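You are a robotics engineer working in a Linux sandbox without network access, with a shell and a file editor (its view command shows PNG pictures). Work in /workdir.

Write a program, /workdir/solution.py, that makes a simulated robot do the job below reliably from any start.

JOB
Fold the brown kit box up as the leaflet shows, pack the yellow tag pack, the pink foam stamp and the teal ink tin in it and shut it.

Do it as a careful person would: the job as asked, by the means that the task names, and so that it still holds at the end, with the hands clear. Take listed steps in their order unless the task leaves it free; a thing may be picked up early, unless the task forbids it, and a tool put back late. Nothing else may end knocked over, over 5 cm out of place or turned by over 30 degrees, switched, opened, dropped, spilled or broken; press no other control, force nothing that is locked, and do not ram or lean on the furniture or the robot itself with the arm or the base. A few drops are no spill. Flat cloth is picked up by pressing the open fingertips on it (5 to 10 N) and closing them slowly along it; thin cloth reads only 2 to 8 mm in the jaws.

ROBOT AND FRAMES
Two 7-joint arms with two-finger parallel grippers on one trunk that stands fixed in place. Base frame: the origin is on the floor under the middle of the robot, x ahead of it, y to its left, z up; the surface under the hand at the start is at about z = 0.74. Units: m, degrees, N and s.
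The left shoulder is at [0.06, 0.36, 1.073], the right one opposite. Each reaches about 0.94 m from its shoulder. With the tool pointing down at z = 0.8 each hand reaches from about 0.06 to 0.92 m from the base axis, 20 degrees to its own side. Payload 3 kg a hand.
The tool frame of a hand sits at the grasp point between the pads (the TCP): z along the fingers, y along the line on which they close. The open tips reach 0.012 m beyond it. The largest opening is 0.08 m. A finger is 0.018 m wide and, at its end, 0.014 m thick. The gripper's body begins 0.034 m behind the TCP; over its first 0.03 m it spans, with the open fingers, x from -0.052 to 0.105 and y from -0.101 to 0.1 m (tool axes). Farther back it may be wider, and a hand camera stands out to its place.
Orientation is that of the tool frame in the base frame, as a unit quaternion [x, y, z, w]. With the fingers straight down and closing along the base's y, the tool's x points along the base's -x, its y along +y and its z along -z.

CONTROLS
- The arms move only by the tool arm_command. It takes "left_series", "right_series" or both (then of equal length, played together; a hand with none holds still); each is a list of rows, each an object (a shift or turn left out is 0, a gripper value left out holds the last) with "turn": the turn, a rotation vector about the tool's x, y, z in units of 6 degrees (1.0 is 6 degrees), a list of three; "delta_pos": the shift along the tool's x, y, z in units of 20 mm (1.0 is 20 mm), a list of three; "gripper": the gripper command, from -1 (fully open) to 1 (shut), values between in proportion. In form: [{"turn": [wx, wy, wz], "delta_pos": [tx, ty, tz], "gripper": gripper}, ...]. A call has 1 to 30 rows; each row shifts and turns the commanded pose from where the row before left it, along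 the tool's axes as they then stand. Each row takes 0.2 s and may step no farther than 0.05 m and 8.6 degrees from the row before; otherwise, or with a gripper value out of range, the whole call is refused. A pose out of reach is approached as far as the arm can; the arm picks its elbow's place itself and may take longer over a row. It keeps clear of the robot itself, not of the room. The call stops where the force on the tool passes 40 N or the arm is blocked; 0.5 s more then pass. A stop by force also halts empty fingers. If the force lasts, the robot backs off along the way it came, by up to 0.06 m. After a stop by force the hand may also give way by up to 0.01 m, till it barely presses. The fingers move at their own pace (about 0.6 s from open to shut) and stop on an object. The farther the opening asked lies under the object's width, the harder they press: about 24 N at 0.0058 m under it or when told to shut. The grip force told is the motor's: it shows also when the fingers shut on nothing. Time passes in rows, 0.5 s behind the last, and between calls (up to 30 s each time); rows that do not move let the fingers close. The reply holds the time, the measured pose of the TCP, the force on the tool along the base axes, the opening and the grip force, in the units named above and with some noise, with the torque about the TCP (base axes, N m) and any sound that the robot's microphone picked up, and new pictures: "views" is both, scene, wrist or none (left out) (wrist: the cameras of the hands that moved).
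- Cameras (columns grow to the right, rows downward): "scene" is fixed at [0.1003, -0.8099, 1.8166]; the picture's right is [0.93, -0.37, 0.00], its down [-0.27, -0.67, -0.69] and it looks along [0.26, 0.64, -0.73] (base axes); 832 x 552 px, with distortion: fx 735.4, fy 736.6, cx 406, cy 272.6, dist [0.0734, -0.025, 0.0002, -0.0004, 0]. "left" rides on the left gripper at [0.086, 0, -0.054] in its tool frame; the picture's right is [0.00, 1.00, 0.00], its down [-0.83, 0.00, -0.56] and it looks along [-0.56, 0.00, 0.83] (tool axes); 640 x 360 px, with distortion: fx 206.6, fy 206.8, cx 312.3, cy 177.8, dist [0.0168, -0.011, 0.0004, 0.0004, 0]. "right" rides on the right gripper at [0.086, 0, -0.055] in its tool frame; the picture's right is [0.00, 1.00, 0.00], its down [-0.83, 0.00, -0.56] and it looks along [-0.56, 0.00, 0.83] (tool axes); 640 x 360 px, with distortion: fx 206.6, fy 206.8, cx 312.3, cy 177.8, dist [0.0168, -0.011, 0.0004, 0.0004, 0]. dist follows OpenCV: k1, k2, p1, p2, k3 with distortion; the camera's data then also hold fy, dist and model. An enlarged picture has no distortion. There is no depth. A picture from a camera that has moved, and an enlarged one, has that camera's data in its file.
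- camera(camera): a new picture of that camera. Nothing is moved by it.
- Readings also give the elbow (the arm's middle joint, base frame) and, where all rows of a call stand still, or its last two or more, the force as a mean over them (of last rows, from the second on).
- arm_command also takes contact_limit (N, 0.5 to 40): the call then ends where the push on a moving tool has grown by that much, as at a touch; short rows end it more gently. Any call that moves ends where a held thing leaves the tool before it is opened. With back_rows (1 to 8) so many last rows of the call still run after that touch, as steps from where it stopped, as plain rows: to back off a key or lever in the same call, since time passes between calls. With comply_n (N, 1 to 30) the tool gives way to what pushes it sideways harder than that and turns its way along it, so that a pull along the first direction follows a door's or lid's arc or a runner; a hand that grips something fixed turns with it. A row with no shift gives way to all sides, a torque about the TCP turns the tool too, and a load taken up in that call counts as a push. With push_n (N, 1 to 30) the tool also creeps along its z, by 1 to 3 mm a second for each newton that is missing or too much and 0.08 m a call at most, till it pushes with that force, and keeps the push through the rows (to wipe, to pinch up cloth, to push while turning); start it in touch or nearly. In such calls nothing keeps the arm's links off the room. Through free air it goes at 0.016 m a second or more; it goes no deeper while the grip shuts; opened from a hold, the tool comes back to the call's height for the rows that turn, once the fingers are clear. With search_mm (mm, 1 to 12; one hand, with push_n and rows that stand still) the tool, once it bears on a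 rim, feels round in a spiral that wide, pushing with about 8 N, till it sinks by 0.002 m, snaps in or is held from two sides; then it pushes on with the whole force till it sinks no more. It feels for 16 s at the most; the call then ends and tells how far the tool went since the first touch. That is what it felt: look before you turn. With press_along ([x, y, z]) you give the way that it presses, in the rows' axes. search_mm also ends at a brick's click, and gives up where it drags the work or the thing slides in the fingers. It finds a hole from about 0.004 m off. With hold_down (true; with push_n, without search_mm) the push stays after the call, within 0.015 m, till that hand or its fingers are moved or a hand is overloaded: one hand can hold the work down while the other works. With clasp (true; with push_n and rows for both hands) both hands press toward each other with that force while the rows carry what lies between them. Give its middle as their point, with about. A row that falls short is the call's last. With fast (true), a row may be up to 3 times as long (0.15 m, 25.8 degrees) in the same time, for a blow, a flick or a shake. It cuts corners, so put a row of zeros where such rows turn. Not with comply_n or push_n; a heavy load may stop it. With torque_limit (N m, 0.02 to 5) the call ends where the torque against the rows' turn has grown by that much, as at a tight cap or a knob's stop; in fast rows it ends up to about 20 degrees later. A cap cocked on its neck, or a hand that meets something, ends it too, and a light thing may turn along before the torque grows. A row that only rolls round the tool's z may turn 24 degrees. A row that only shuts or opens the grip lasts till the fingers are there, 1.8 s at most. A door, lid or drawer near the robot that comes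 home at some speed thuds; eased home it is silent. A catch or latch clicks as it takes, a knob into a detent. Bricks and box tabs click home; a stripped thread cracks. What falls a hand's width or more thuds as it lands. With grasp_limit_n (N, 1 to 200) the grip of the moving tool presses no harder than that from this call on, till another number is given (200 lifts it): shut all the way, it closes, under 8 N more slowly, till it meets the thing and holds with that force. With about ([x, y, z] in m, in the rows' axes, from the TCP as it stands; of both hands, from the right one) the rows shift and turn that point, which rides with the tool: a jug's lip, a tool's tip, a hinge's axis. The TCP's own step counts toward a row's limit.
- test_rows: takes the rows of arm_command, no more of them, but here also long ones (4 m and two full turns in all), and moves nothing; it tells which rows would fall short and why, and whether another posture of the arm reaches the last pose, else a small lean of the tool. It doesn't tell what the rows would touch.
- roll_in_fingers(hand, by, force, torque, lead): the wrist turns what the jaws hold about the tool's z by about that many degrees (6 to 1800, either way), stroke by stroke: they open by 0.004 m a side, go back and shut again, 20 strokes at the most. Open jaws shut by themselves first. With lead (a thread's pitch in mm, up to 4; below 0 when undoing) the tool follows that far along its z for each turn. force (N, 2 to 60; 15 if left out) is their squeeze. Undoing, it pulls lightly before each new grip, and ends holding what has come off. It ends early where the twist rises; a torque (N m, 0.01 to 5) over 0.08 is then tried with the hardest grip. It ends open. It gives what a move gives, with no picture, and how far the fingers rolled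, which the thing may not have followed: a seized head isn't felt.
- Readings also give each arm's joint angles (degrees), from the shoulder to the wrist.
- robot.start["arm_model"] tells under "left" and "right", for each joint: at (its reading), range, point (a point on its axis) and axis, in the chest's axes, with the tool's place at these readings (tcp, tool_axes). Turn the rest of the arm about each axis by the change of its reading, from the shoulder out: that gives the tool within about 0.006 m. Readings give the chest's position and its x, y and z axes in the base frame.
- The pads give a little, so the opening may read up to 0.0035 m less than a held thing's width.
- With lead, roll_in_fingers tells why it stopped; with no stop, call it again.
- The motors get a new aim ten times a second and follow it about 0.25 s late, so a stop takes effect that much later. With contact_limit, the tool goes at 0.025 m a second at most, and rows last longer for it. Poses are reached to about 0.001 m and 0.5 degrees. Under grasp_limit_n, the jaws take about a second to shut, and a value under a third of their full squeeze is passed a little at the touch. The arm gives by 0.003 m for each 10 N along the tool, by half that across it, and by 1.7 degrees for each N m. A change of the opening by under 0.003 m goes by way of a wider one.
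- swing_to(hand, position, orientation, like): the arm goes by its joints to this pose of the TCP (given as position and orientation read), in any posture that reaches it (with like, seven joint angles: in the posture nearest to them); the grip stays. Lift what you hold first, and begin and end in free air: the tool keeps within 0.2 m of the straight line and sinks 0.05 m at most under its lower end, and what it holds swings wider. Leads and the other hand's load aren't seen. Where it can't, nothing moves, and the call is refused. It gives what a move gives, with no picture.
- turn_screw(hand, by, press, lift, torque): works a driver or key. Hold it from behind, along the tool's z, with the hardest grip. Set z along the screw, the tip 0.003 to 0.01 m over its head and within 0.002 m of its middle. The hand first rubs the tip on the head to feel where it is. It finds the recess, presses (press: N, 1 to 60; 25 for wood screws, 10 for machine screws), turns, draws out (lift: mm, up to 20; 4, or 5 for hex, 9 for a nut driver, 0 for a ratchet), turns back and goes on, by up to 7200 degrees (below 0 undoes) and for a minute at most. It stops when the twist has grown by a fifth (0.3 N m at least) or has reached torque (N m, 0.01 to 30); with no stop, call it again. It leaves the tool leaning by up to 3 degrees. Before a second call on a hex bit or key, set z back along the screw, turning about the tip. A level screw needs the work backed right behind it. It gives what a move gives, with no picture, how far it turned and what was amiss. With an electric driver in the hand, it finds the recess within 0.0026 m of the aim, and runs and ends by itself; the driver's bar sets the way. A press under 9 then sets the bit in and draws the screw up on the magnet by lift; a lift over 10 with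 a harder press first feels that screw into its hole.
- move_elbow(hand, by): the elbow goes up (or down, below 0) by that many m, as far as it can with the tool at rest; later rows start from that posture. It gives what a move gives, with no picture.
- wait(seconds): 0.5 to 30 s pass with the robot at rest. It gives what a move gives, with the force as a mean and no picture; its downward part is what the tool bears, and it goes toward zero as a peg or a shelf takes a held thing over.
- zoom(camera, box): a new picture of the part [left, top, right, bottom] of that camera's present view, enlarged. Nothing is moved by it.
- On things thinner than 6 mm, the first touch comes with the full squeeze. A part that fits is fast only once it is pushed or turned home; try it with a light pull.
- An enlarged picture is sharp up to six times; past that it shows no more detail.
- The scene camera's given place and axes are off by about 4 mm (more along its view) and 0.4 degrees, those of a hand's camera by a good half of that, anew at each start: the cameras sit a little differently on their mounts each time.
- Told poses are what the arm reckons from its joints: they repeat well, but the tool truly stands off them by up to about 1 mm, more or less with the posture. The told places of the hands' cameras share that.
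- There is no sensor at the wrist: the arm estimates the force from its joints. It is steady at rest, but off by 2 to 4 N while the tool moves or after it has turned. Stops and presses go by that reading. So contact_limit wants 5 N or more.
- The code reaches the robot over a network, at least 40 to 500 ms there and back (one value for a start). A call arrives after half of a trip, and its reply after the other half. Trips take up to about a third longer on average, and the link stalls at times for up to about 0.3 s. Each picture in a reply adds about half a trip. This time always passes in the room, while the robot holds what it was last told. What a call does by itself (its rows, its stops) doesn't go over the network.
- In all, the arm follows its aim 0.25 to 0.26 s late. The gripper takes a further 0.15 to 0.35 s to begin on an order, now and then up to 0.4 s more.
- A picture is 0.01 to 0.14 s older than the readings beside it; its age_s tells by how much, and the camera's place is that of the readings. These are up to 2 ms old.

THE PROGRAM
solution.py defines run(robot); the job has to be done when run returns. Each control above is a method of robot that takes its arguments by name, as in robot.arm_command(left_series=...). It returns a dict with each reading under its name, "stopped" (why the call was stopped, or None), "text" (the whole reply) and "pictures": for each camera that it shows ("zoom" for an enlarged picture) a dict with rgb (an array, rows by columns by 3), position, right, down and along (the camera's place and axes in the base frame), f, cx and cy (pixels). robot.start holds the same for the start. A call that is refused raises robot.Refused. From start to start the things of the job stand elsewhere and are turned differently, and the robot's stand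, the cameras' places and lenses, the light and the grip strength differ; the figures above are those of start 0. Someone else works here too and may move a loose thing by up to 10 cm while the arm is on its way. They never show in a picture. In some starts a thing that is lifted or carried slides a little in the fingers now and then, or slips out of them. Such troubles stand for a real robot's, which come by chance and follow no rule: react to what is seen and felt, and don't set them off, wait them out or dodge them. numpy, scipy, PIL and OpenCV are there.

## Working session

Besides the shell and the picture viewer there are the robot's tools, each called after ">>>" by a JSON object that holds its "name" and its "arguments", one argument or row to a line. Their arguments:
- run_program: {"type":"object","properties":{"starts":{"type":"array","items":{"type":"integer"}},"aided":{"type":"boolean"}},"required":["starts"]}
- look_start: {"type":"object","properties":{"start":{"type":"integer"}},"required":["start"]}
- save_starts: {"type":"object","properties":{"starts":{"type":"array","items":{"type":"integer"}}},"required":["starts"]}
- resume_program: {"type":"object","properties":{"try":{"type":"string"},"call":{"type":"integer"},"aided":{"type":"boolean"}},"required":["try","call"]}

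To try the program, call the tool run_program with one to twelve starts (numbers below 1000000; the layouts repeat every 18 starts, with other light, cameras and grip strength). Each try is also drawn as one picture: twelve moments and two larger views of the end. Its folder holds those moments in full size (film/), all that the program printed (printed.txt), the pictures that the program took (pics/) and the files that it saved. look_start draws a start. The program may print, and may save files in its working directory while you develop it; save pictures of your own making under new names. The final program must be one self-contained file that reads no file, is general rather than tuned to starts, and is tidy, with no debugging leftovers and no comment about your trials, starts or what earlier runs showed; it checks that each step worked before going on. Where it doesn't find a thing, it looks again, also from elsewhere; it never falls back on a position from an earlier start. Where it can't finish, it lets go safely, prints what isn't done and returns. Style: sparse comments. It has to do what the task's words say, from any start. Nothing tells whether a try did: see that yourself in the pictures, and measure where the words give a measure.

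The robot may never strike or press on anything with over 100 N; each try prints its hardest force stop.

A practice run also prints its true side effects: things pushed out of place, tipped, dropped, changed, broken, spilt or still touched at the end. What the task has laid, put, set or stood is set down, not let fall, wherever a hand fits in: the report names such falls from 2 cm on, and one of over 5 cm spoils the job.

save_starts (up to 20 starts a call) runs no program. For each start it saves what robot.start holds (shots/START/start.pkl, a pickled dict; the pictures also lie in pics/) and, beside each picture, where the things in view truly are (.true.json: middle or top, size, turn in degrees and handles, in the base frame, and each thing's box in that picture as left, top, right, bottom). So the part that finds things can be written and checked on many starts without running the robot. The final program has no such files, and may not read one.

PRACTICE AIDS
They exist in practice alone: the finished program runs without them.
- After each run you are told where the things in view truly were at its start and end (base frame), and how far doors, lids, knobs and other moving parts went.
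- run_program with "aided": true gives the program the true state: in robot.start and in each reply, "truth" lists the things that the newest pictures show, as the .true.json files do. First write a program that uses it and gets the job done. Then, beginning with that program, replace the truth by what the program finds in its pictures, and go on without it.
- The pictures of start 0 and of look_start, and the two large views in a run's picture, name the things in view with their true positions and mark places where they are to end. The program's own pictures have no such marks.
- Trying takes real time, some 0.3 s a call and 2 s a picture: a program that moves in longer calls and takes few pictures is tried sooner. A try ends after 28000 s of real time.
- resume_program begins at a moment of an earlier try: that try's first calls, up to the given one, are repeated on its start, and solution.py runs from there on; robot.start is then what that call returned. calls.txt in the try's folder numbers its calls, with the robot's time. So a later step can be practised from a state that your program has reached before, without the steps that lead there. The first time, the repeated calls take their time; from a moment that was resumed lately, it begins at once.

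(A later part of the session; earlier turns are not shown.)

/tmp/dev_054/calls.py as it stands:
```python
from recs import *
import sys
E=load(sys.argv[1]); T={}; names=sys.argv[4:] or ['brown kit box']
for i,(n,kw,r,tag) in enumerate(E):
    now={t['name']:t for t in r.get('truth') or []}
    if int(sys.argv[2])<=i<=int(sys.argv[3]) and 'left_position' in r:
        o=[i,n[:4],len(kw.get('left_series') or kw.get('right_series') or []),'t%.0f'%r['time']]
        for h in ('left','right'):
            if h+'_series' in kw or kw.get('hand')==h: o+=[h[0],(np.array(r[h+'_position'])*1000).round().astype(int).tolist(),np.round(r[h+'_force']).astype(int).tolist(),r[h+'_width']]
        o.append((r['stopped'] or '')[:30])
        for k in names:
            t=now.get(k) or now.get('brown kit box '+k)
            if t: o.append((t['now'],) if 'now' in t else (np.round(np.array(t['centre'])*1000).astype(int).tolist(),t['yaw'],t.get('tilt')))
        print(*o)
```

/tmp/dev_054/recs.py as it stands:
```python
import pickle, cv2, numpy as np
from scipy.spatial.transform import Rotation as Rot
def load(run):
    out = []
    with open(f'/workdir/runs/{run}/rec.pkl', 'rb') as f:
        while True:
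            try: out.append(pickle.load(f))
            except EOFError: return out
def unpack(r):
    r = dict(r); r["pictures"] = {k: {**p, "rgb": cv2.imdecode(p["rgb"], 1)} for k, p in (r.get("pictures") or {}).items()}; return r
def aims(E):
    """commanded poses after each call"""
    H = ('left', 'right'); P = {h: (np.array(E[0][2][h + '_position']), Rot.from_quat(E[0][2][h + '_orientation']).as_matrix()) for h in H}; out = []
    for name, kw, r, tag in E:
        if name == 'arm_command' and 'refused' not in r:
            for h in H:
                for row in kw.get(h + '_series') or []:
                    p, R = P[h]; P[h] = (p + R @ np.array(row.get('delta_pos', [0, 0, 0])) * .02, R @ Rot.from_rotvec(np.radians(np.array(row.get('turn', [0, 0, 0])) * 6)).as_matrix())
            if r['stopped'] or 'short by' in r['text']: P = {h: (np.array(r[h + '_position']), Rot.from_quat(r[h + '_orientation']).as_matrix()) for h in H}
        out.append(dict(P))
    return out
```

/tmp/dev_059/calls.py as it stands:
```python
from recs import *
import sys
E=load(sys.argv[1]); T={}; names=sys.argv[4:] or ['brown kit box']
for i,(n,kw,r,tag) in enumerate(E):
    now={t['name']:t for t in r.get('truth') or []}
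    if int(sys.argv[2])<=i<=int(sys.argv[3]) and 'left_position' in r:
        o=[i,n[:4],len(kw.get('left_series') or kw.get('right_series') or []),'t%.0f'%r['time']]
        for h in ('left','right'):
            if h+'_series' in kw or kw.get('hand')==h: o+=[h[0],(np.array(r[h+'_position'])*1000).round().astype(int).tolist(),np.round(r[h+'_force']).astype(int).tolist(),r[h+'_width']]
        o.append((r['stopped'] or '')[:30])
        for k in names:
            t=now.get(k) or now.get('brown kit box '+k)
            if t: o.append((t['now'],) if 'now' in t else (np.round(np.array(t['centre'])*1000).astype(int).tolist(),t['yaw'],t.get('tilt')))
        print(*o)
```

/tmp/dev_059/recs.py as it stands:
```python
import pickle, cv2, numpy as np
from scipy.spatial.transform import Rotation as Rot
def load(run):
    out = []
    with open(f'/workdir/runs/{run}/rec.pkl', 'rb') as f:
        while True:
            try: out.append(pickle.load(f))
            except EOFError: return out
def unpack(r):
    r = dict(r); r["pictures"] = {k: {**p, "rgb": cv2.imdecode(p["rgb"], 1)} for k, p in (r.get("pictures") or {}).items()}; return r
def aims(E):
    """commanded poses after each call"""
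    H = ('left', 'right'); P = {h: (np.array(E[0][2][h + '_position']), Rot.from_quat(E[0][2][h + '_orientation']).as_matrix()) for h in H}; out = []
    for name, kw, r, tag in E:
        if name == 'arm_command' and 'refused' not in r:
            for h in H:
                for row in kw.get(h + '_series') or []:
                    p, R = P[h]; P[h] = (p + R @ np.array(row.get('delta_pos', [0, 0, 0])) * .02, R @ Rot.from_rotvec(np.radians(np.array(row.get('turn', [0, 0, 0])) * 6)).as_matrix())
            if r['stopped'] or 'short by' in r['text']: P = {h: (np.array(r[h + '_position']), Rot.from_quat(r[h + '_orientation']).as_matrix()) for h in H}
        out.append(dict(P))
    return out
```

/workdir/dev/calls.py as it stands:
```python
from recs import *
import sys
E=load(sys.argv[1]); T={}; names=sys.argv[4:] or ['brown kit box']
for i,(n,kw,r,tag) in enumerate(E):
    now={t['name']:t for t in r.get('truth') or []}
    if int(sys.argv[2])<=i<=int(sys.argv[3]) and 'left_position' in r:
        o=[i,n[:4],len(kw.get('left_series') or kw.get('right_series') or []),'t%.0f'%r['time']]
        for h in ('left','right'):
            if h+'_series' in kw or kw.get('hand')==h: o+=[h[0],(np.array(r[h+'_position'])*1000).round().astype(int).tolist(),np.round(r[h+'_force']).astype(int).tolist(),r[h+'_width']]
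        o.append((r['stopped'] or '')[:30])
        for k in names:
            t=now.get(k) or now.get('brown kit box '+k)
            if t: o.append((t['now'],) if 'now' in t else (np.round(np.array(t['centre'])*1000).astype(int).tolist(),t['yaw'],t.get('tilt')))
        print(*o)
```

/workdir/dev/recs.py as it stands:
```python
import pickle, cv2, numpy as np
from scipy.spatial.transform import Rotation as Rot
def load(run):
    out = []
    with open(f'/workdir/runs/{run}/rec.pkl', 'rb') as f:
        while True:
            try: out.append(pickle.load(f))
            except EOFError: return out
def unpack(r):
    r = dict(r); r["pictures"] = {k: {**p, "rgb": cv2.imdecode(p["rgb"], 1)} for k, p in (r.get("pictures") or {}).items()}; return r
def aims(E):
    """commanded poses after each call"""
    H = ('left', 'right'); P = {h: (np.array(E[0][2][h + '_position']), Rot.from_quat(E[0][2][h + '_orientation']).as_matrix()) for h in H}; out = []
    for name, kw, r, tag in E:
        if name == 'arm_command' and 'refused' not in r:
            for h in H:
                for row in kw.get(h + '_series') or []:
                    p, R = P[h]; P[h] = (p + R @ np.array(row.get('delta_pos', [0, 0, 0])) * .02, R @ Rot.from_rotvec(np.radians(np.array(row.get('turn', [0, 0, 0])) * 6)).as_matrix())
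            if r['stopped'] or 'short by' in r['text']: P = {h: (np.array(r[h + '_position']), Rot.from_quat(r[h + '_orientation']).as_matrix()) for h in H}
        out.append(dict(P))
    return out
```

```bash
cd /workdir/dev; python3 calls.py 051_start16 203 212 'yellow tag pack' | cut -c1-170; python3 calls.py 054_start0 275 284 'yellow tag pack'| cut -c1-170;  python3 calls.py 055_start16 274 283 'yellow tag pack'| cut -c1-170; python3 calls.py 061_start52 349 360 'teal ink tin'| cut -c1-170; grep -n "pack" ../runs/061_start45/log.txt
```

```text
204 arm_ 2 t410 l [761, 264, 790] [3, 1, -2] 0.0658  ([760, 265, 755], 175.0, 0)
206 arm_ 4 t412 l [761, 265, 764] [4, 1, -1] 0.0658  ([760, 265, 755], 175.0, 0)
207 arm_ 4 t414 l [761, 265, 764] [4, 1, -1] 0.0473  ([760, 265, 755], 175.0, 0)
208 arm_ 4 t415 l [760, 265, 834] [4, 1, 0] 0.0475  ([760, 265, 755], 175.0, 0)
209 arm_ 7 t416 l [748, 225, 835] [3, 1, -3] 0.0 stopped in row 3 (left hand):  ([760, 265, 755], 175.0, 0)
210 arm_ 1 t417 l [749, 228, 834] [2, 1, 0] 0.0  ([760, 265, 755], 175.0, 0)
211 arm_ 3 t419 l [749, 228, 834] [2, 1, 0] 0.0299  ([760, 265, 755], 175.0, 0)
212 arm_ 1 t420 l [749, 228, 868] [3, 1, -1] 0.0299 r [625, -216, 958] [-3, -1, -3] 0.0796  ([760, 265, 755], 175.0, 0)
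275 arm_ 5 t468 l [670, 307, 789] [3, -3, -3] 0.066  ([670, 307, 755], -99.0, 0)
277 arm_ 5 t470 l [671, 307, 764] [-1, -1, 0] 0.066  ([670, 307, 755], -99.0, 0)
278 arm_ 4 t472 l [671, 307, 764] [0, -1, 0] 0.0475  ([670, 306, 755], -99.0, 0)
279 arm_ 4 t473 l [670, 306, 838] [0, 0, -1] 0.0475  ([670, 306, 829], -99.0, 0)
280 arm_ 14 t476 l [601, 117, 838] [0, 1, 2] 0.0 stopped in row 9 (left hand):  ([645, 237, 755], -113.0, 0)
281 arm_ 1 t476 l [602, 119, 838] [0, 1, 2] 0.0  ([645, 237, 755], -113.0, 0)
282 arm_ 3 t478 l [602, 119, 838] [0, 1, 2] 0.03  ([645, 237, 755], -113.0, 0)
283 arm_ 1 t479 l [602, 119, 843] [0, 2, 1] 0.03 r [548, -374, 959] [-3, 2, 3] 0.08  ([645, 237, 755], -113.0, 0)
284 arm_ 7 t481 l [526, 36, 918] [-1, 2, 3] 0.0799 r [547, -376, 958] [-2, 1, 3] 0.08  ([645, 237, 755], -113.0, 0)
275 arm_ 5 t487 l [761, 266, 765] [1, 0, 0] 0.0658  ([761, 264, 755], 175.0, 0)
276 arm_ 4 t489 l [761, 266, 765] [1, -1, 2] 0.0473  ([760, 265, 755], 174.0, 0)
277 arm_ 4 t490 l [761, 266, 838] [2, 0, 0] 0.0473  ([761, 265, 828], 174.0, 0)
278 arm_ 4 t492 l [661, 261, 838] [1, 0, -2] 0.0473  ([661, 260, 828], 174.0, 0)
279 arm_ 13 t494 l [671, 30, 838] [2, -4, -2] 0.0 stopped in row 10 (left hand): ([666, 153, 755], 177.0, 0)
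280 arm_ 1 t495 l [672, 33, 844] [2, -1, -2] 0.0 r [648, -376, 959] [1, 1, 1] 0.0796  ([666, 153, 755], 177.0, 0)
281 arm_ 4 t496 l [630, 36, 919] [1, -1, -1] 0.0801 r [648, -374, 959] [1, 1, 2] 0.0796  ([666, 153, 755], 177.0, 0)
350 arm_ 5 t661 l [704, 455, 762] [-2, 4, 2] 0.066  ([704, 452, 754], 126.0, 10)
351 arm_ 4 t663 l [703, 455, 762] [-1, 2, 0] 0.0462  ([705, 453, 754], 126.0, 10)
352 arm_ 4 t665 l [703, 455, 839] [-1, 2, -2] 0.0462  ([704, 452, 831], 126.0, 10)
353 arm_ 2 t666 l [658, 452, 838] [-1, 3, -3] 0.0462  ([659, 450, 830], 126.0, 10)
354 arm_ 19 t668 l [654, 212, 839] [0, 3, 0] 0.0 stopped in row 10 (left hand): ([645, 355, 756], 108.0, 0)
355 arm_ 1 t669 l [654, 215, 843] [-2, 3, 1] 0.0 r [654, -378, 958] [0, 0, -1] 0.0801  ([645, 355, 756], 108.0, 0)
356 arm_ 6 t671 l [634, 34, 918] [-2, 2, 0] 0.0796 r [654, -378, 958] [0, 1, 0] 0.0801  ([645, 355, 756], 108.0, 0)
359 arm_ 1 t675 l [634, 35, 918] [-2, 2, -1] 0.0796  ([645, 355, 756], 108.0, 0)
360 arm_ 9 t677 l [560, 328, 937] [0, 4, -1] 0.0796  ([645, 355, 756], 108.0, 0)
68:plan yellow tag pack room 9 az 130 [0.001 0.408 0.006] [0. 0.]
70:plan yellow tag pack room 9 az 132 [0.001 0.407 0.006] [0. 0.]
73:item yellow tag pack sc0.65 err-0,1,0,0 [33. -3.  3.]
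74:253 == pack sup0.74 err-0.6,1.9,-0.3 Fl:90~98 t=480 Lbe=92 Rbe=93 Bw=41 Lid=11 Lw=52 Rw=54 Fl=90 d[1,-2,1] 0 sw5,40
81:274 == pack sup0.78 err-0.6,2.0,-0.3 Fl:90~98 t=512 Lbe=92 Rbe=93 Bw=41 Lid=11 Lw=52 Rw=54 Fl=90 d[1,-2,1] 0 sw2,39
88:295 == pack sup0.75 err-0.5,1.9,-0.4 Fl:90~98 t=544 Lbe=92 Rbe=93 Bw=41 Lid=11 Lw=52 Rw=54 Fl=90 d[0,-2,1] 0 sw1,40
100:The box is folded, packed and shut.
```

>>> {"name": "run_program", "arguments": {
  "starts": [54,55,56,57,58,59,60,61,62,64,65,68],
  "aided": true
}}

```text
start 54: the program ran to its end; ended at 632 s after 379 calls; force stops 0; side effects: none; picture: runs/062_start54/film.png
truly, at the start (base frame, m): brown kit box middle [0.525, -0.039, 0.747], turned 177.0 degrees; yellow tag pack middle [0.67, 0.307, 0.755], turned -99.0 degrees; brown kit box inside top [0.525, -0.041, 0.749], turned 177.0 degrees; pink foam stamp middle [0.393, 0.193, 0.756], turned 125.0 degrees; teal ink tin middle [0.519, 0.41, 0.755], turned 104.0 degrees; leaflet middle [0.786, -0.076, 0.879], turned -93.0 degrees; brown kit box left side middle [0.643, -0.046, 0.747], turned to 0.0 degrees (shut 90.0, open 0.0); black work board middle [0.614, -0.066, 0.743], turned -93.0 degrees; brown kit box front wall middle [0.531, 0.069, 0.747], turned to -0.0 degrees (shut 90.0, open 0.0); brown kit box left front ear middle [0.649, 0.061, 0.747], turned to -0.0 degrees (shut 90.0, open 0.0); brown kit box back wall middle [0.519, -0.148, 0.747], turned to -0.0 degrees (shut 90.0, open 0.0); brown kit box wall top middle [0.533, 0.099, 0.747], turned to -0.0 degrees (shut 90.0, open 0.0); brown kit box left back ear middle [0.637, -0.153, 0.747], turned to 0.0 degrees (shut 90.0, open 0.0); brown kit box inner wall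 middle [0.535, 0.128, 0.747], turned to 0.0 degrees (shut 90.0, open 0.0); brown kit box right side middle [0.407, -0.033, 0.747], turned to 0.0 degrees (shut 90.0, open 0.0); brown kit box right front ear middle [0.414, 0.074, 0.747], turned to -0.0 degrees (shut 90.0, open 0.0)
truly, at the end (base frame, m): brown kit box wall top middle [0.498, 0.006, 0.801], turned to 83.2 degrees (shut 90.0, open 0.0); brown kit box front wall middle [0.498, 0.01, 0.774], turned to 89.5 degrees (shut 90.0, open 0.0); brown kit box inner wall middle [0.499, 0.003, 0.775], turned to 95.9 degrees (shut 90.0, open 0.0); brown kit box lid middle [0.505, -0.076, 0.797], turned to 91.9 degrees (shut 90.0, open 0.0); brown kit box left side middle [0.596, -0.065, 0.774], turned to 89.7 degrees (shut 90.0, open 0.0); brown kit box right side middle [0.413, -0.079, 0.774], turned to 89.9 degrees (shut 90.0, open 0.0); black work board middle [0.615, -0.066, 0.743], turned -93.0 degrees; brown kit box back wall middle [0.511, -0.153, 0.774], turned to 90.5 degrees (shut 90.0, open 0.0); leaflet middle [0.786, -0.076, 0.879], turned -93.0 degrees
truly, parts that move: brown kit box left side turns from 90 (shut) to 0 (open) degrees: 0 at the start, 0 to 144.6 on the way, 89.7 at the end; brown kit box front wall turns from 90 (shut) to 0 (open) degrees: -0 at the start, -0 to 90.6 on the way, 89.5 at the end; brown kit box left front ear turns from 90 (shut) to 0 (open) degrees: -0 at the start, -22.8 to 142.3 on the way, 89.6 at the end; brown kit box back wall turns from 90 (shut) to 0 (open) degrees: -0 at the start, -5.6 to 90.5 on the way, 90.5 at the end; brown kit box wall top turns from 90 (shut) to 0 (open) degrees: -0 at the start, -0.1 to 97.7 on the way, 83.2 at the end; brown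 kit box left back ear turns from 90 (shut) to 0 (open) degrees: 0 at the start, -22.8 to 160.7 on the way, 92.3 at the end; brown kit box inner wall turns from 90 (shut) to 0 (open) degrees: 0 at the start, 0 to 101.7 on the way, 95.9 at the end; brown kit box right side turns from 90 (shut) to 0 (open) degrees: 0 at the start, -5.4 to 149.5 on the way, 89.9 at the end
END The box is folded, packed and shut. shut> call 379 Ls=90 Rs=90 Lfe=90 Rfe=90 Fw=90 Wt=83 Iw=96 Lbe=92 Rbe=90 Bw=88 Lid=92 Lw=88 Rw=88 Fl=92 box=[0.505, -0.072] yaw=-175.0

start 55: the program ran to its end; ended at 702 s after 347 calls; force stops 0; side effects: none; picture: runs/062_start55/film.png
truly, at the start (base frame, m): brown kit box middle [0.665, 0.022, 0.747], turned 177.0 degrees; yellow tag pack middle [0.828, 0.338, 0.755], turned -140.0 degrees; brown kit box inside top [0.665, 0.02, 0.749], turned 177.0 degrees; pink foam stamp middle [0.632, 0.316, 0.756], turned -128.0 degrees; teal ink tin middle [0.515, 0.305, 0.756], turned 170.0 degrees; brown kit box back wall middle [0.66, -0.086, 0.747], turned to -0.0 degrees (shut 90.0, open 0.0); black work board middle [0.754, -0.004, 0.743], turned -93.0 degrees; brown kit box left back ear middle [0.778, -0.092, 0.747], turned to 0.0 degrees (shut 90.0, open 0.0); brown kit box left side middle [0.783, 0.016, 0.747], turned to 0.0 degrees (shut 90.0, open 0.0); leaflet middle [0.926, -0.013, 0.879], turned -93.0 degrees; brown kit box lid middle [0.654, -0.189, 0.747], turned to 0.0 degrees (shut 90.0, open 0.0); brown kit box right back ear middle [0.542, -0.08, 0.747], turned to 0.0 degrees (shut 90.0, open 0.0); brown kit box left lid wing middle [0.762, -0.198, 0.747], turned to 0.0 degrees (shut 90.0, open 0.0); brown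 kit box right side middle [0.547, 0.028, 0.747], turned to 0.0 degrees (shut 90.0, open 0.0); brown kit box right front ear middle [0.553, 0.135, 0.747], turned to -0.0 degrees (shut 90.0, open 0.0); brown kit box front wall middle [0.671, 0.13, 0.747], turned to -0.0 degrees (shut 90.0, open 0.0)
truly, at the end (base frame, m): brown kit box middle [0.587, -0.073, 0.747], turned -176.0 degrees; brown kit box wall top middle [0.581, 0.005, 0.801], turned to 81.4 degrees (shut 90.0, open 0.0); brown kit box front wall middle [0.581, 0.008, 0.774], turned to 89.5 degrees (shut 90.0, open 0.0); brown kit box inner wall middle [0.581, 0.001, 0.775], turned to 97.7 degrees (shut 90.0, open 0.0); brown kit box lid middle [0.587, -0.078, 0.797], turned to 92.0 degrees (shut 90.0, open 0.0); brown kit box right side middle [0.496, -0.08, 0.774], turned to 90.0 degrees (shut 90.0, open 0.0); brown kit box left side middle [0.678, -0.067, 0.774], turned to 89.8 degrees (shut 90.0, open 0.0); brown kit box back wall middle [0.593, -0.154, 0.774], turned to 90.5 degrees (shut 90.0, open 0.0); black work board middle [0.755, -0.005, 0.743], turned -93.0 degrees; leaflet middle [0.926, -0.013, 0.879], turned -93.0 degrees; yellow t-shirt middle [0.801, -0.689, 0.773], its own corners (two of the hem, then the upper outer ends) [[0.891, -0.658, 0.75], [0.809, -0.651, 0.741], [0.73, -0.619, 0.745], [0.837, -0.775, 0.741]], the middle of its top edge [0.72, -0.727, 0.754], 20% lying open
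truly, parts that move: brown kit box back wall turns from 90 (shut) to 0 (open) degrees: -0 at the start, -5.2 to 90.5 on the way, 90.5 at the end; brown kit box left back ear turns from 90 (shut) to 0 (open) degrees: 0 at the start, -26.3 to 161.4 on the way, 93.7 at the end; brown kit box left side turns from 90 (shut) to 0 (open) degrees: 0 at the start, 0 to 145.8 on the way, 89.8 at the end; brown kit box lid turns from 90 (shut) to 0 (open) degrees: 0 at the start, -3.2 to 92 on the way, 92 at the end; brown kit box right back ear turns from 90 (shut) to 0 (open) degrees: 0 at the start, -27.9 to 157.9 on the way, 91.5 at the end; brown kit box left lid wing turns from 90 (shut) to 0 (open) degrees: 0 at the start, 0 to 109 on the way, 88 at the end; brown kit box right side turns from 90 (shut) to 0 (open) degrees: 0 at the start, -4.3 to 146.9 on the way, 90 at the end; brown kit box right front ear turns from 90 (shut) to 0 (open) degrees: -0 at the start, -27.9 to 148.1 on the way, 89.6 at the end
END The box is folded, packed and shut. shut> call 347 Ls=90 Rs=90 Lfe=90 Rfe=90 Fw=90 Wt=81 Iw=98 Lbe=94 Rbe=92 Bw=90 Lid=92 Lw=88 Rw=88 Fl=93 box=[0.587, -0.073] yaw=-176.0

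start 56: the program ran to its end; ended at 659 s after 333 calls; force stops 0; side effects: none; picture: runs/062_start56/film.png
truly, at the start (base frame, m): brown kit box middle [0.521, -0.045, 0.747], turned 180.0 degrees; yellow tag pack middle [0.678, 0.225, 0.755], turned 147.0 degrees; brown kit box inside top [0.521, -0.047, 0.749], turned 180.0 degrees; pink foam stamp middle [0.391, 0.297, 0.756], turned -85.0 degrees; teal ink tin middle [0.472, 0.339, 0.756], turned -29.0 degrees; brown kit box back wall middle [0.52, -0.153, 0.747], turned to -0.0 degrees (shut 90.0, open 0.0); brown kit box left back ear middle [0.638, -0.153, 0.747], turned to 0.0 degrees (shut 90.0, open 0.0); leaflet middle [0.782, -0.067, 0.879], turned -90.0 degrees; black work board middle [0.611, -0.067, 0.743], turned -90.0 degrees; brown kit box left side middle [0.639, -0.045, 0.747], turned to 0.0 degrees (shut 90.0, open 0.0); brown kit box lid middle [0.52, -0.256, 0.747], turned to 0.0 degrees (shut 90.0, open 0.0); brown kit box left lid wing middle [0.627, -0.26, 0.747], turned to 0.0 degrees (shut 90.0, open 0.0); brown kit box right back ear middle [0.402, -0.152, 0.747], turned to 0.0 degrees (shut 90.0, open 0.0); brown kit box right lid wing middle [0.413, -0.259, 0.747], turned to 0.0 degrees (shut 90.0, open 0.0); brown kit box right side middle [0.402, -0.045, 0.747], turned to 0.0 degrees (shut 90.0, open 0.0); brown kit box inner wall middle [0.521, 0.123, 0.747], turned to -0.0 degrees (shut 90.0, open 0.0)
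truly, at the end (base frame, m): brown kit box wall top middle [0.508, 0.006, 0.801], turned to 82.1 degrees (shut 90.0, open 0.0); brown kit box front wall middle [0.508, 0.009, 0.774], turned to 89.5 degrees (shut 90.0, open 0.0); brown kit box inner wall middle [0.508, 0.002, 0.775], turned to 97.0 degrees (shut 90.0, open 0.0); brown kit box lid middle [0.514, -0.077, 0.798], turned to 91.6 degrees (shut 90.0, open 0.0); brown kit box left side middle [0.605, -0.066, 0.774], turned to 89.6 degrees (shut 90.0, open 0.0); brown kit box right lid wing middle [0.427, -0.081, 0.777], turned to 88.1 degrees (shut 90.0, open 0.0); brown kit box right side middle [0.423, -0.079, 0.774], turned to 89.9 degrees (shut 90.0, open 0.0); black work board middle [0.611, -0.067, 0.743], turned -90.0 degrees; brown kit box back wall middle [0.52, -0.154, 0.774], turned to 90.5 degrees (shut 90.0, open 0.0); leaflet middle [0.783, -0.067, 0.879], turned -90.0 degrees
truly, parts that move: brown kit box back wall turns from 90 (shut) to 0 (open) degrees: -0 at the start, -5.5 to 90.5 on the way, 90.5 at the end; brown kit box left back ear turns from 90 (shut) to 0 (open) degrees: 0 at the start, -26.4 to 157.9 on the way, 91.1 at the end; brown kit box left side turns from 90 (shut) to 0 (open) degrees: 0 at the start, 0 to 145.9 on the way, 89.6 at the end; brown kit box lid turns from 90 (shut) to 0 (open) degrees: 0 at the start, -3.3 to 91.6 on the way, 91.6 at the end; brown kit box left lid wing turns from 90 (shut) to 0 (open) degrees: 0 at the start, 0 to 110.7 on the way, 88 at the end; brown kit box right back ear turns from 90 (shut) to 0 (open) degrees: 0 at the start, -39 to 160.5 on the way, 93.1 at the end; brown kit box right lid wing turns from 90 (shut) to 0 (open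) degrees: 0 at the start, -8 to 111.8 on the way, 88.1 at the end; brown kit box right side turns from 90 (shut) to 0 (open) degrees: 0 at the start, -5.5 to 149.5 on the way, 89.9 at the end
END The box is folded, packed and shut. shut> call 333 Ls=90 Rs=90 Lfe=90 Rfe=90 Fw=90 Wt=82 Iw=97 Lbe=91 Rbe=93 Bw=88 Lid=92 Lw=88 Rw=88 Fl=92 box=[0.514, -0.073] yaw=-176.0

start 57: the program ran to its end; ended at 577 s after 331 calls; force stops 0; side effects: none; picture: runs/062_start57/film.png
truly, at the start (base frame, m): brown kit box middle [0.609, -0.033, 0.747], turned -177.0 degrees; yellow tag pack middle [0.66, 0.284, 0.755], turned 99.0 degrees; brown kit box inside top [0.609, -0.035, 0.749], turned -177.0 degrees; pink foam stamp middle [0.553, 0.217, 0.756], turned -99.0 degrees; teal ink tin middle [0.542, 0.294, 0.756], turned -83.0 degrees; brown kit box right side middle [0.491, -0.039, 0.747], turned to 0.0 degrees (shut 90.0, open 0.0); brown kit box right front ear middle [0.486, 0.068, 0.747], turned to -0.0 degrees (shut 90.0, open 0.0); brown kit box right back ear middle [0.496, -0.147, 0.747], turned to 0.0 degrees (shut 90.0, open 0.0); brown kit box front wall middle [0.604, 0.075, 0.747], turned to -0.0 degrees (shut 90.0, open 0.0); brown kit box back wall middle [0.614, -0.142, 0.747], turned to -0.0 degrees (shut 90.0, open 0.0); brown kit box wall top middle [0.602, 0.105, 0.747], turned to -0.0 degrees (shut 90.0, open 0.0); brown kit box inner wall middle [0.601, 0.134, 0.747], turned to -0.0 degrees (shut 90.0, open 0.0); brown kit box right lid wing middle [0.512, -0.253, 0.747], turned to 0.0 degrees (shut 90.0, open 0.0); black work board middle [0.7, -0.051, 0.743], turned -87.0 degrees; brown kit box left side middle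 [0.727, -0.028, 0.747], turned to 0.0 degrees (shut 90.0, open 0.0); brown kit box lid middle [0.619, -0.244, 0.747], turned to 0.0 degrees (shut 90.0, open 0.0)
truly, at the end (base frame, m): brown kit box wall top middle [0.555, 0.003, 0.801], turned to 85.7 degrees (shut 90.0, open 0.0); brown kit box front wall middle [0.555, 0.006, 0.774], turned to 89.5 degrees (shut 90.0, open 0.0); brown kit box inner wall middle [0.555, -0.001, 0.775], turned to 93.5 degrees (shut 90.0, open 0.0); brown kit box lid middle [0.561, -0.08, 0.797], turned to 92.0 degrees (shut 90.0, open 0.0); brown kit box right lid wing middle [0.474, -0.084, 0.777], turned to 88.1 degrees (shut 90.0, open 0.0); brown kit box right side middle [0.47, -0.083, 0.774], turned to 89.9 degrees (shut 90.0, open 0.0); brown kit box left side middle [0.652, -0.068, 0.774], turned to 89.7 degrees (shut 90.0, open 0.0); brown kit box back wall middle [0.567, -0.156, 0.774], turned to 90.5 degrees (shut 90.0, open 0.0); black work board middle [0.7, -0.051, 0.743], turned -87.0 degrees; leaflet middle [0.872, -0.043, 0.879], turned -87.0 degrees; yellow t-shirt middle [0.701, -0.738, 0.773], its own corners (two of the hem, then the upper outer ends) [[0.791, -0.708, 0.75], [0.709, -0.701, 0.741], [0.63, -0.669, 0.745], [0.738, -0.824, 0.741]], the middle of its top edge [0.621, -0.777, 0.754], 20% lying open
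truly, parts that move: brown kit box right side turns from 90 (shut) to 0 (open) degrees: 0 at the start, -4.3 to 149.6 on the way, 89.9 at the end; brown kit box right front ear turns from 90 (shut) to 0 (open) degrees: -0 at the start, -39.5 to 149.8 on the way, 89.6 at the end; brown kit box right back ear turns from 90 (shut) to 0 (open) degrees: 0 at the start, -39.4 to 158.6 on the way, 91.4 at the end; brown kit box front wall turns from 90 (shut) to 0 (open) degrees: -0 at the start, -0 to 90.6 on the way, 89.5 at the end; brown kit box back wall turns from 90 (shut) to 0 (open) degrees: -0 at the start, -0.1 to 90.5 on the way, 90.5 at the end; brown kit box wall top turns from 90 (shut) to 0 (open) degrees: -0 at the start, -0.1 to 97.5 on the way, 85.7 at the end; brown kit box inner wall turns from 90 (shut) to 0 (open) degrees: -0 at the start, -0 to 102.8 on the way, 93.5 at the end; brown kit box right lid wing turns from 90 (shut) to 0 (open) degrees: 0 at the start, -6.2 to 111.2 on the way, 88.1 at the end
END The box is folded, packed and shut. shut> call 331 Ls=90 Rs=90 Lfe=90 Rfe=90 Fw=90 Wt=86 Iw=94 Lbe=91 Rbe=91 Bw=88 Lid=92 Lw=88 Rw=88 Fl=92 box=[0.561, -0.075] yaw=-176.0

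start 58: the program ran to its end; ended at 611 s after 349 calls; force stops 0; side effects: none; picture: runs/062_start58/film.png
truly, at the start (base frame, m): brown kit box middle [0.574, 0.065, 0.747], turned -178.0 degrees; yellow tag pack middle [0.58, 0.321, 0.755], turned -101.0 degrees; brown kit box inside top [0.574, 0.064, 0.749], turned -178.0 degrees; pink foam stamp middle [0.692, 0.357, 0.756], turned 76.0 degrees; teal ink tin middle [0.592, 0.48, 0.756], turned 78.0 degrees; brown kit box back wall middle [0.577, -0.043, 0.747], turned to -0.0 degrees (shut 90.0, open 0.0); black work board middle [0.664, 0.047, 0.743], turned -88.0 degrees; brown kit box left side middle [0.692, 0.07, 0.747], turned to 0.0 degrees (shut 90.0, open 0.0); brown kit box right side middle [0.455, 0.061, 0.747], turned to 0.0 degrees (shut 90.0, open 0.0); brown kit box left back ear middle [0.695, -0.038, 0.747], turned to 0.0 degrees (shut 90.0, open 0.0); brown kit box right back ear middle [0.459, -0.046, 0.747], turned to 0.0 degrees (shut 90.0, open 0.0); brown kit box front wall middle [0.57, 0.174, 0.747], turned to -0.0 degrees (shut 90.0, open 0.0); brown kit box lid middle [0.581, -0.146, 0.747], turned to 0.0 degrees (shut 90.0, open 0.0); leaflet middle [0.836, 0.053, 0.879], turned -88.0 degrees; brown kit box wall top middle [0.569, 0.203, 0.747], turned to -0.0 degrees (shut 90.0, open 0.0); brown kit box left front ear middle [0.688, 0.177, 0.747], turned to -0.0 degrees (shut 90.0, open 0.0)
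truly, at the end (base frame, m): brown kit box wall top middle [0.558, 0.006, 0.801], turned to 83.6 degrees (shut 90.0, open 0.0); brown kit box front wall middle [0.557, 0.009, 0.774], turned to 89.5 degrees (shut 90.0, open 0.0); brown kit box inner wall middle [0.558, 0.002, 0.775], turned to 95.6 degrees (shut 90.0, open 0.0); brown kit box lid middle [0.565, -0.077, 0.797], turned to 92.0 degrees (shut 90.0, open 0.0); brown kit box right side middle [0.473, -0.08, 0.774], turned to 89.9 degrees (shut 90.0, open 0.0); brown kit box left lid wing middle [0.652, -0.068, 0.777], turned to 88.1 degrees (shut 90.0, open 0.0); brown kit box left side middle [0.655, -0.065, 0.774], turned to 89.8 degrees (shut 90.0, open 0.0); black work board middle [0.665, 0.047, 0.743], turned -88.0 degrees; brown kit box back wall middle [0.571, -0.154, 0.774], turned to 90.5 degrees (shut 90.0, open 0.0); leaflet middle [0.836, 0.053, 0.879], turned -88.0 degrees; yellow t-shirt middle [0.751, -0.689, 0.773], its own corners (two of the hem, then the upper outer ends) [[0.841, -0.658, 0.75], [0.759, -0.651, 0.741], [0.68, -0.619, 0.745], [0.787, -0.775, 0.741]], the middle of its top edge [0.67, -0.727, 0.754], 20% lying open
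truly, parts that move: brown kit box back wall turns from 90 (shut) to 0 (open) degrees: -0 at the start, -0.4 to 90.5 on the way, 90.5 at the end; brown kit box left side turns from 90 (shut) to 0 (open) degrees: 0 at the start, 0 to 146.8 on the way, 89.8 at the end; brown kit box right side turns from 90 (shut) to 0 (open) degrees: 0 at the start, -4.2 to 149.5 on the way, 89.9 at the end; brown kit box left back ear turns from 90 (shut) to 0 (open) degrees: 0 at the start, -27.9 to 158.2 on the way, 91.1 at the end; brown kit box right back ear turns from 90 (shut) to 0 (open) degrees: 0 at the start, -38.8 to 159.5 on the way, 92.2 at the end; brown kit box front wall turns from 90 (shut) to 0 (open) degrees: -0 at the start, -0 to 90.6 on the way, 89.5 at the end; brown kit box lid turns from 90 (shut) to 0 (open) degrees: 0 at the start, -3.3 to 92 on the way, 92 at the end; brown kit box wall top turns from 90 (shut) to 0 (open) degrees: -0 at the start, -0 to 97.6 on the way, 83.6 at the end
END The box is folded, packed and shut. shut> call 349 Ls=90 Rs=90 Lfe=90 Rfe=90 Fw=90 Wt=84 Iw=96 Lbe=91 Rbe=92 Bw=90 Lid=92 Lw=88 Rw=88 Fl=92 box=[0.564, -0.073] yaw=-175.0

start 59: the program ran to its end; ended at 598 s after 339 calls; force stops 0; side effects: none; picture: runs/062_start59/film.png
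truly, at the start (base frame, m): brown kit box middle [0.581, -0.086, 0.747], turned -174.0 degrees; yellow tag pack middle [0.633, 0.232, 0.755], turned 80.0 degrees; brown kit box inside top [0.581, -0.088, 0.749], turned -174.0 degrees; pink foam stamp middle [0.498, 0.208, 0.756], turned 28.0 degrees; teal ink tin middle [0.476, 0.356, 0.754], turned -83.0 degrees; brown kit box right side middle [0.463, -0.098, 0.747], turned to 0.0 degrees (shut 90.0, open 0.0); brown kit box right front ear middle [0.452, 0.009, 0.747], turned to -0.0 degrees (shut 90.0, open 0.0); brown kit box right back ear middle [0.475, -0.205, 0.747], turned to 0.0 degrees (shut 90.0, open 0.0); brown kit box front wall middle [0.569, 0.022, 0.747], turned to -0.0 degrees (shut 90.0, open 0.0); brown kit box wall top middle [0.566, 0.051, 0.747], turned to -0.0 degrees (shut 90.0, open 0.0); brown kit box back wall middle [0.592, -0.194, 0.747], turned to -0.0 degrees (shut 90.0, open 0.0); brown kit box inner wall middle [0.563, 0.081, 0.747], turned to 0.0 degrees (shut 90.0, open 0.0); black work board middle [0.673, -0.098, 0.743], turned -84.0 degrees; brown kit box left side middle [0.698, -0.073, 0.747], turned to 0.0 degrees (shut 90.0, open 0.0); brown kit box left front ear middle [0.687, 0.033, 0.747], turned to -0.0 degrees (shut 90.0, open 0.0); brown kit box right lid wing middle [0.497, -0.311, 0.747], turned to 0.0 degrees (shut 90.0, open 0.0)
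truly, at the end (base frame, m): brown kit box wall top middle [0.546, 0.003, 0.801], turned to 83.2 degrees (shut 90.0, open 0.0); brown kit box front wall middle [0.545, 0.007, 0.774], turned to 89.5 degrees (shut 90.0, open 0.0); brown kit box inner wall middle [0.546, -0.001, 0.775], turned to 95.9 degrees (shut 90.0, open 0.0); brown kit box lid middle [0.553, -0.08, 0.797], turned to 92.0 degrees (shut 90.0, open 0.0); brown kit box right lid wing middle [0.466, -0.085, 0.777], turned to 88.1 degrees (shut 90.0, open 0.0); brown kit box right side middle [0.462, -0.083, 0.774], turned to 90.1 degrees (shut 90.0, open 0.0); brown kit box left side middle [0.644, -0.067, 0.774], turned to 89.7 degrees (shut 90.0, open 0.0); brown kit box back wall middle [0.56, -0.156, 0.774], turned to 90.5 degrees (shut 90.0, open 0.0); black work board middle [0.673, -0.098, 0.743], turned -84.0 degrees; leaflet middle [0.844, -0.08, 0.879], turned -84.0 degrees
truly, parts that move: brown kit box right side turns from 90 (shut) to 0 (open) degrees: 0 at the start, -4.6 to 149.5 on the way, 90.1 at the end; brown kit box right front ear turns from 90 (shut) to 0 (open) degrees: -0 at the start, -39.1 to 151.1 on the way, 89.6 at the end; brown kit box right back ear turns from 90 (shut) to 0 (open) degrees: 0 at the start, -39 to 157.9 on the way, 91.2 at the end; brown kit box front wall turns from 90 (shut) to 0 (open) degrees: -0 at the start, -0 to 90.6 on the way, 89.5 at the end; brown kit box wall top turns from 90 (shut) to 0 (open) degrees: -0 at the start, -0.1 to 97.6 on the way, 83.2 at the end; brown kit box back wall turns from 90 (shut) to 0 (open) degrees: -0 at the start, -5.3 to 90.5 on the way, 90.5 at the end; brown kit box inner wall turns from 90 (shut) to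 0 (open) degrees: 0 at the start, 0 to 110.6 on the way, 95.9 at the end; brown kit box left side turns from 90 (shut) to 0 (open) degrees: 0 at the start, 0 to 146.1 on the way, 89.7 at the end
END The box is folded, packed and shut. shut> call 339 Ls=90 Rs=90 Lfe=90 Rfe=90 Fw=90 Wt=83 Iw=96 Lbe=91 Rbe=91 Bw=88 Lid=92 Lw=88 Rw=88 Fl=92 box=[0.553, -0.075] yaw=-175.0

start 60: the program ran to its end; ended at 600 s after 355 calls; force stops 0; side effects: none; picture: runs/062_start60/film.png
truly, at the start (base frame, m): brown kit box middle [0.546, 0.02, 0.747], turned -175.0 degrees; yellow tag pack middle [0.609, 0.274, 0.755], turned 179.0 degrees; brown kit box inside top [0.546, 0.019, 0.749], turned -175.0 degrees; pink foam stamp middle [0.512, 0.401, 0.756], turned -168.0 degrees; teal ink tin middle [0.414, 0.36, 0.756], turned -71.0 degrees; leaflet middle [0.808, 0.022, 0.879], turned -85.0 degrees; brown kit box left back ear middle [0.673, -0.077, 0.747], turned to 0.0 degrees (shut 90.0, open 0.0); brown kit box left side middle [0.663, 0.031, 0.747], turned to 0.0 degrees (shut 90.0, open 0.0); black work board middle [0.637, 0.007, 0.743], turned -85.0 degrees; brown kit box back wall middle [0.555, -0.088, 0.747], turned to -0.0 degrees (shut 90.0, open 0.0); brown kit box left lid wing middle [0.672, -0.184, 0.747], turned to 0.0 degrees (shut 90.0, open 0.0); brown kit box left front ear middle [0.654, 0.138, 0.747], turned to -0.0 degrees (shut 90.0, open 0.0); brown kit box lid middle [0.564, -0.19, 0.747], turned to 0.0 degrees (shut 90.0, open 0.0); brown kit box front wall middle [0.536, 0.128, 0.747], turned to -0.0 degrees (shut 90.0, open 0.0); brown kit box inner wall middle [0.531, 0.187, 0.747], turned to -0.0 degrees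 (shut 90.0, open 0.0); brown kit box right back ear middle [0.438, -0.097, 0.747], turned to 0.0 degrees (shut 90.0, open 0.0)
truly, at the end (base frame, m): brown kit box wall top middle [0.525, 0.005, 0.801], turned to 83.8 degrees (shut 90.0, open 0.0); brown kit box front wall middle [0.525, 0.008, 0.774], turned to 89.5 degrees (shut 90.0, open 0.0); brown kit box inner wall middle [0.526, 0.001, 0.775], turned to 95.3 degrees (shut 90.0, open 0.0); brown kit box lid middle [0.532, -0.078, 0.797], turned to 92.0 degrees (shut 90.0, open 0.0); brown kit box right lid wing middle [0.444, -0.083, 0.777], turned to 88.1 degrees (shut 90.0, open 0.0); brown kit box right side middle [0.44, -0.081, 0.774], turned to 89.8 degrees (shut 90.0, open 0.0); brown kit box left side middle [0.623, -0.066, 0.774], turned to 89.9 degrees (shut 90.0, open 0.0); black work board middle [0.638, 0.007, 0.743], turned -85.0 degrees; brown kit box back wall middle [0.538, -0.155, 0.774], turned to 90.5 degrees (shut 90.0, open 0.0); leaflet middle [0.809, 0.022, 0.879], turned -85.0 degrees
truly, parts that move: brown kit box left back ear turns from 90 (shut) to 0 (open) degrees: 0 at the start, -27 to 159.2 on the way, 91.5 at the end; brown kit box left side turns from 90 (shut) to 0 (open) degrees: 0 at the start, 0 to 146.1 on the way, 89.9 at the end; brown kit box back wall turns from 90 (shut) to 0 (open) degrees: -0 at the start, -5.1 to 90.5 on the way, 90.5 at the end; brown kit box left lid wing turns from 90 (shut) to 0 (open) degrees: 0 at the start, 0 to 110.4 on the way, 88.1 at the end; brown kit box left front ear turns from 90 (shut) to 0 (open) degrees: -0 at the start, -27 to 143.7 on the way, 89.6 at the end; brown kit box lid turns from 90 (shut) to 0 (open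) degrees: 0 at the start, -3.1 to 92 on the way, 92 at the end; brown kit box front wall turns from 90 (shut) to 0 (open) degrees: -0 at the start, -0.1 to 90.6 on the way, 89.5 at the end; brown kit box inner wall turns from 90 (shut) to 0 (open) degrees: -0 at the start, -0 to 110.9 on the way, 95.3 at the end
END The box is folded, packed and shut. shut> call 355 Ls=90 Rs=90 Lfe=90 Rfe=90 Fw=90 Wt=84 Iw=95 Lbe=92 Rbe=92 Bw=88 Lid=92 Lw=88 Rw=88 Fl=92 box=[0.532, -0.074] yaw=-175.0

start 61: the program ran to its end; ended at 626 s after 344 calls; force stops 0; side effects: none; picture: runs/062_start61/film.png
truly, at the start (base frame, m): brown kit box middle [0.548, 0.038, 0.747], turned 174.0 degrees; yellow tag pack middle [0.679, 0.365, 0.755], turned 26.0 degrees; brown kit box inside top [0.548, 0.036, 0.749], turned 174.0 degrees; pink foam stamp middle [0.484, 0.347, 0.756], turned -72.0 degrees; teal ink tin middle [0.612, 0.276, 0.756], turned 67.0 degrees; brown kit box back wall middle [0.537, -0.07, 0.747], turned to -0.0 degrees (shut 90.0, open 0.0); brown kit box right back ear middle [0.419, -0.057, 0.747], turned to 0.0 degrees (shut 90.0, open 0.0); brown kit box right side middle [0.43, 0.05, 0.747], turned to 0.0 degrees (shut 90.0, open 0.0); brown kit box lid middle [0.526, -0.172, 0.747], turned to 0.0 degrees (shut 90.0, open 0.0); brown kit box right lid wing middle [0.419, -0.164, 0.747], turned to 0.0 degrees (shut 90.0, open 0.0); black work board middle [0.635, 0.007, 0.743], turned -96.0 degrees; brown kit box left back ear middle [0.654, -0.081, 0.747], turned to 0.0 degrees (shut 90.0, open 0.0); brown kit box left side middle [0.665, 0.026, 0.747], turned to 0.0 degrees (shut 90.0, open 0.0); brown kit box inner wall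 middle [0.565, 0.205, 0.747], turned to -0.0 degrees (shut 90.0, open 0.0); brown kit box front wall middle [0.559, 0.146, 0.747], turned to -0.0 degrees (shut 90.0, open 0.0); brown kit box right front ear middle [0.442, 0.157, 0.747], turned to -0.0 degrees (shut 90.0, open 0.0)
truly, at the end (base frame, m): brown kit box wall top middle [0.499, 0.003, 0.801], turned to 82.7 degrees (shut 90.0, open 0.0); brown kit box front wall middle [0.499, 0.006, 0.774], turned to 89.5 degrees (shut 90.0, open 0.0); brown kit box inner wall middle [0.5, -0.001, 0.775], turned to 96.5 degrees (shut 90.0, open 0.0); brown kit box lid middle [0.507, -0.08, 0.797], turned to 92.0 degrees (shut 90.0, open 0.0); brown kit box left lid wing middle [0.594, -0.069, 0.777], turned to 88.1 degrees (shut 90.0, open 0.0); brown kit box left side middle [0.598, -0.067, 0.774], turned to 89.8 degrees (shut 90.0, open 0.0); black work board middle [0.636, 0.007, 0.743], turned -96.0 degrees; brown kit box right lid wing middle [0.419, -0.085, 0.777], turned to 88.1 degrees (shut 90.0, open 0.0); brown kit box right side middle [0.415, -0.083, 0.774], turned to 89.9 degrees (shut 90.0, open 0.0); brown kit box back wall middle [0.514, -0.156, 0.774], turned to 90.5 degrees (shut 90.0, open 0.0); leaflet middle [0.806, -0.01, 0.879], turned -96.0 degrees
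truly, parts that move: brown kit box back wall turns from 90 (shut) to 0 (open) degrees: -0 at the start, -0.7 to 90.5 on the way, 90.5 at the end; brown kit box right back ear turns from 90 (shut) to 0 (open) degrees: 0 at the start, -28.7 to 159 on the way, 92.1 at the end; brown kit box right side turns from 90 (shut) to 0 (open) degrees: 0 at the start, -4.2 to 147.1 on the way, 89.9 at the end; brown kit box lid turns from 90 (shut) to 0 (open) degrees: 0 at the start, -3.4 to 92 on the way, 92 at the end; brown kit box right lid wing turns from 90 (shut) to 0 (open) degrees: 0 at the start, -2.2 to 111.8 on the way, 88.1 at the end; brown kit box left back ear turns from 90 (shut) to 0 (open) degrees: 0 at the start, -27.3 to 159.9 on the way, 92.3 at the end; brown kit box left side turns from 90 (shut) to 0 (open) degrees: 0 at the start, 0 to 146.2 on the way, 89.8 at the end; brown kit box inner wall turns from 90 (shut) to 0 (open) degrees: -0 at the start, -0 to 103.7 on the way, 96.5 at the end
END The box is folded, packed and shut. shut> call 344 Ls=90 Rs=90 Lfe=90 Rfe=90 Fw=90 Wt=83 Iw=96 Lbe=92 Rbe=92 Bw=90 Lid=92 Lw=88 Rw=88 Fl=92 box=[0.507, -0.075] yaw=-175.0

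start 62: the program ran to its end; ended at 620 s after 358 calls; force stops 0; side effects: none; picture: runs/062_start62/film.png
truly, at the start (base frame, m): brown kit box middle [0.654, -0.009, 0.747], turned -170.0 degrees; yellow tag pack middle [0.696, 0.382, 0.755], turned -174.0 degrees; brown kit box inside top [0.654, -0.011, 0.749], turned -170.0 degrees; pink foam stamp middle [0.467, 0.268, 0.756], turned -74.0 degrees; teal ink tin middle [0.473, 0.146, 0.756], turned -2.0 degrees; brown kit box back wall middle [0.672, -0.116, 0.747], turned to -0.0 degrees (shut 90.0, open 0.0); brown kit box right back ear middle [0.556, -0.135, 0.747], turned to 0.0 degrees (shut 90.0, open 0.0); brown kit box right lid wing middle [0.584, -0.238, 0.747], turned to 0.0 degrees (shut 90.0, open 0.0); brown kit box lid middle [0.689, -0.217, 0.747], turned to 0.0 degrees (shut 90.0, open 0.0); brown kit box right side middle [0.538, -0.029, 0.747], turned to 0.0 degrees (shut 90.0, open 0.0); brown kit box left back ear middle [0.788, -0.095, 0.747], turned to 0.0 degrees (shut 90.0, open 0.0); black work board middle [0.746, -0.015, 0.743], turned -80.0 degrees; brown kit box left lid wing middle [0.796, -0.203, 0.747], turned to 0.0 degrees (shut 90.0, open 0.0); brown kit box inner wall middle [0.626, 0.156, 0.747], turned to -0.0 degrees (shut 90.0, open 0.0); brown kit box right front ear middle [0.52, 0.078, 0.747], turned to -0.0 degrees (shut 90.0, open 0.0); brown kit box left side middle [0.771, 0.011, 0.747], turned to 0.0 degrees (shut 90.0, open 0.0)
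truly, at the end (base frame, m): brown kit box wall top middle [0.594, 0.005, 0.801], turned to 83.1 degrees (shut 90.0, open 0.0); brown kit box front wall middle [0.594, 0.008, 0.774], turned to 89.5 degrees (shut 90.0, open 0.0); brown kit box inner wall middle [0.595, 0.001, 0.775], turned to 96.0 degrees (shut 90.0, open 0.0); brown kit box lid middle [0.601, -0.078, 0.797], turned to 92.0 degrees (shut 90.0, open 0.0); brown kit box right side middle [0.509, -0.08, 0.774], turned to 89.9 degrees (shut 90.0, open 0.0); brown kit box left side middle [0.692, -0.066, 0.774], turned to 89.8 degrees (shut 90.0, open 0.0); brown kit box back wall middle [0.607, -0.154, 0.774], turned to 90.5 degrees (shut 90.0, open 0.0); black work board middle [0.747, -0.015, 0.743], turned -80.0 degrees; leaflet middle [0.916, 0.013, 0.879], turned -80.0 degrees; yellow t-shirt middle [0.751, -0.688, 0.773], its own corners (two of the hem, then the upper outer ends) [[0.841, -0.658, 0.75], [0.759, -0.651, 0.741], [0.68, -0.619, 0.745], [0.788, -0.774, 0.741]], the middle of its top edge [0.671, -0.727, 0.754], 20% lying open
truly, parts that move: brown kit box back wall turns from 90 (shut) to 0 (open) degrees: -0 at the start, -5.4 to 90.5 on the way, 90.5 at the end; brown kit box right back ear turns from 90 (shut) to 0 (open) degrees: 0 at the start, -27.9 to 157.4 on the way, 90.9 at the end; brown kit box right lid wing turns from 90 (shut) to 0 (open) degrees: 0 at the start, -5.5 to 110.2 on the way, 88.1 at the end; brown kit box lid turns from 90 (shut) to 0 (open) degrees: 0 at the start, -3.4 to 92 on the way, 92 at the end; brown kit box right side turns from 90 (shut) to 0 (open) degrees: 0 at the start, -4.2 to 146.8 on the way, 89.9 at the end; brown kit box left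 back ear turns from 90 (shut) to 0 (open) degrees: 0 at the start, -26.4 to 159.3 on the way, 91.5 at the end; brown kit box left lid wing turns from 90 (shut) to 0 (open) degrees: 0 at the start, 0 to 107.9 on the way, 88 at the end; brown kit box inner wall turns from 90 (shut) to 0 (open) degrees: -0 at the start, -0 to 101.6 on the way, 96 at the end
END The box is folded, packed and shut. shut> call 358 Ls=90 Rs=90 Lfe=90 Rfe=90 Fw=90 Wt=83 Iw=96 Lbe=92 Rbe=91 Bw=90 Lid=92 Lw=88 Rw=88 Fl=92 box=[0.6, -0.073] yaw=-175.0

start 64: the program ran to its end; ended at 467 s after 269 calls; force stops 0; side effects: none; picture: runs/062_start64/film.png
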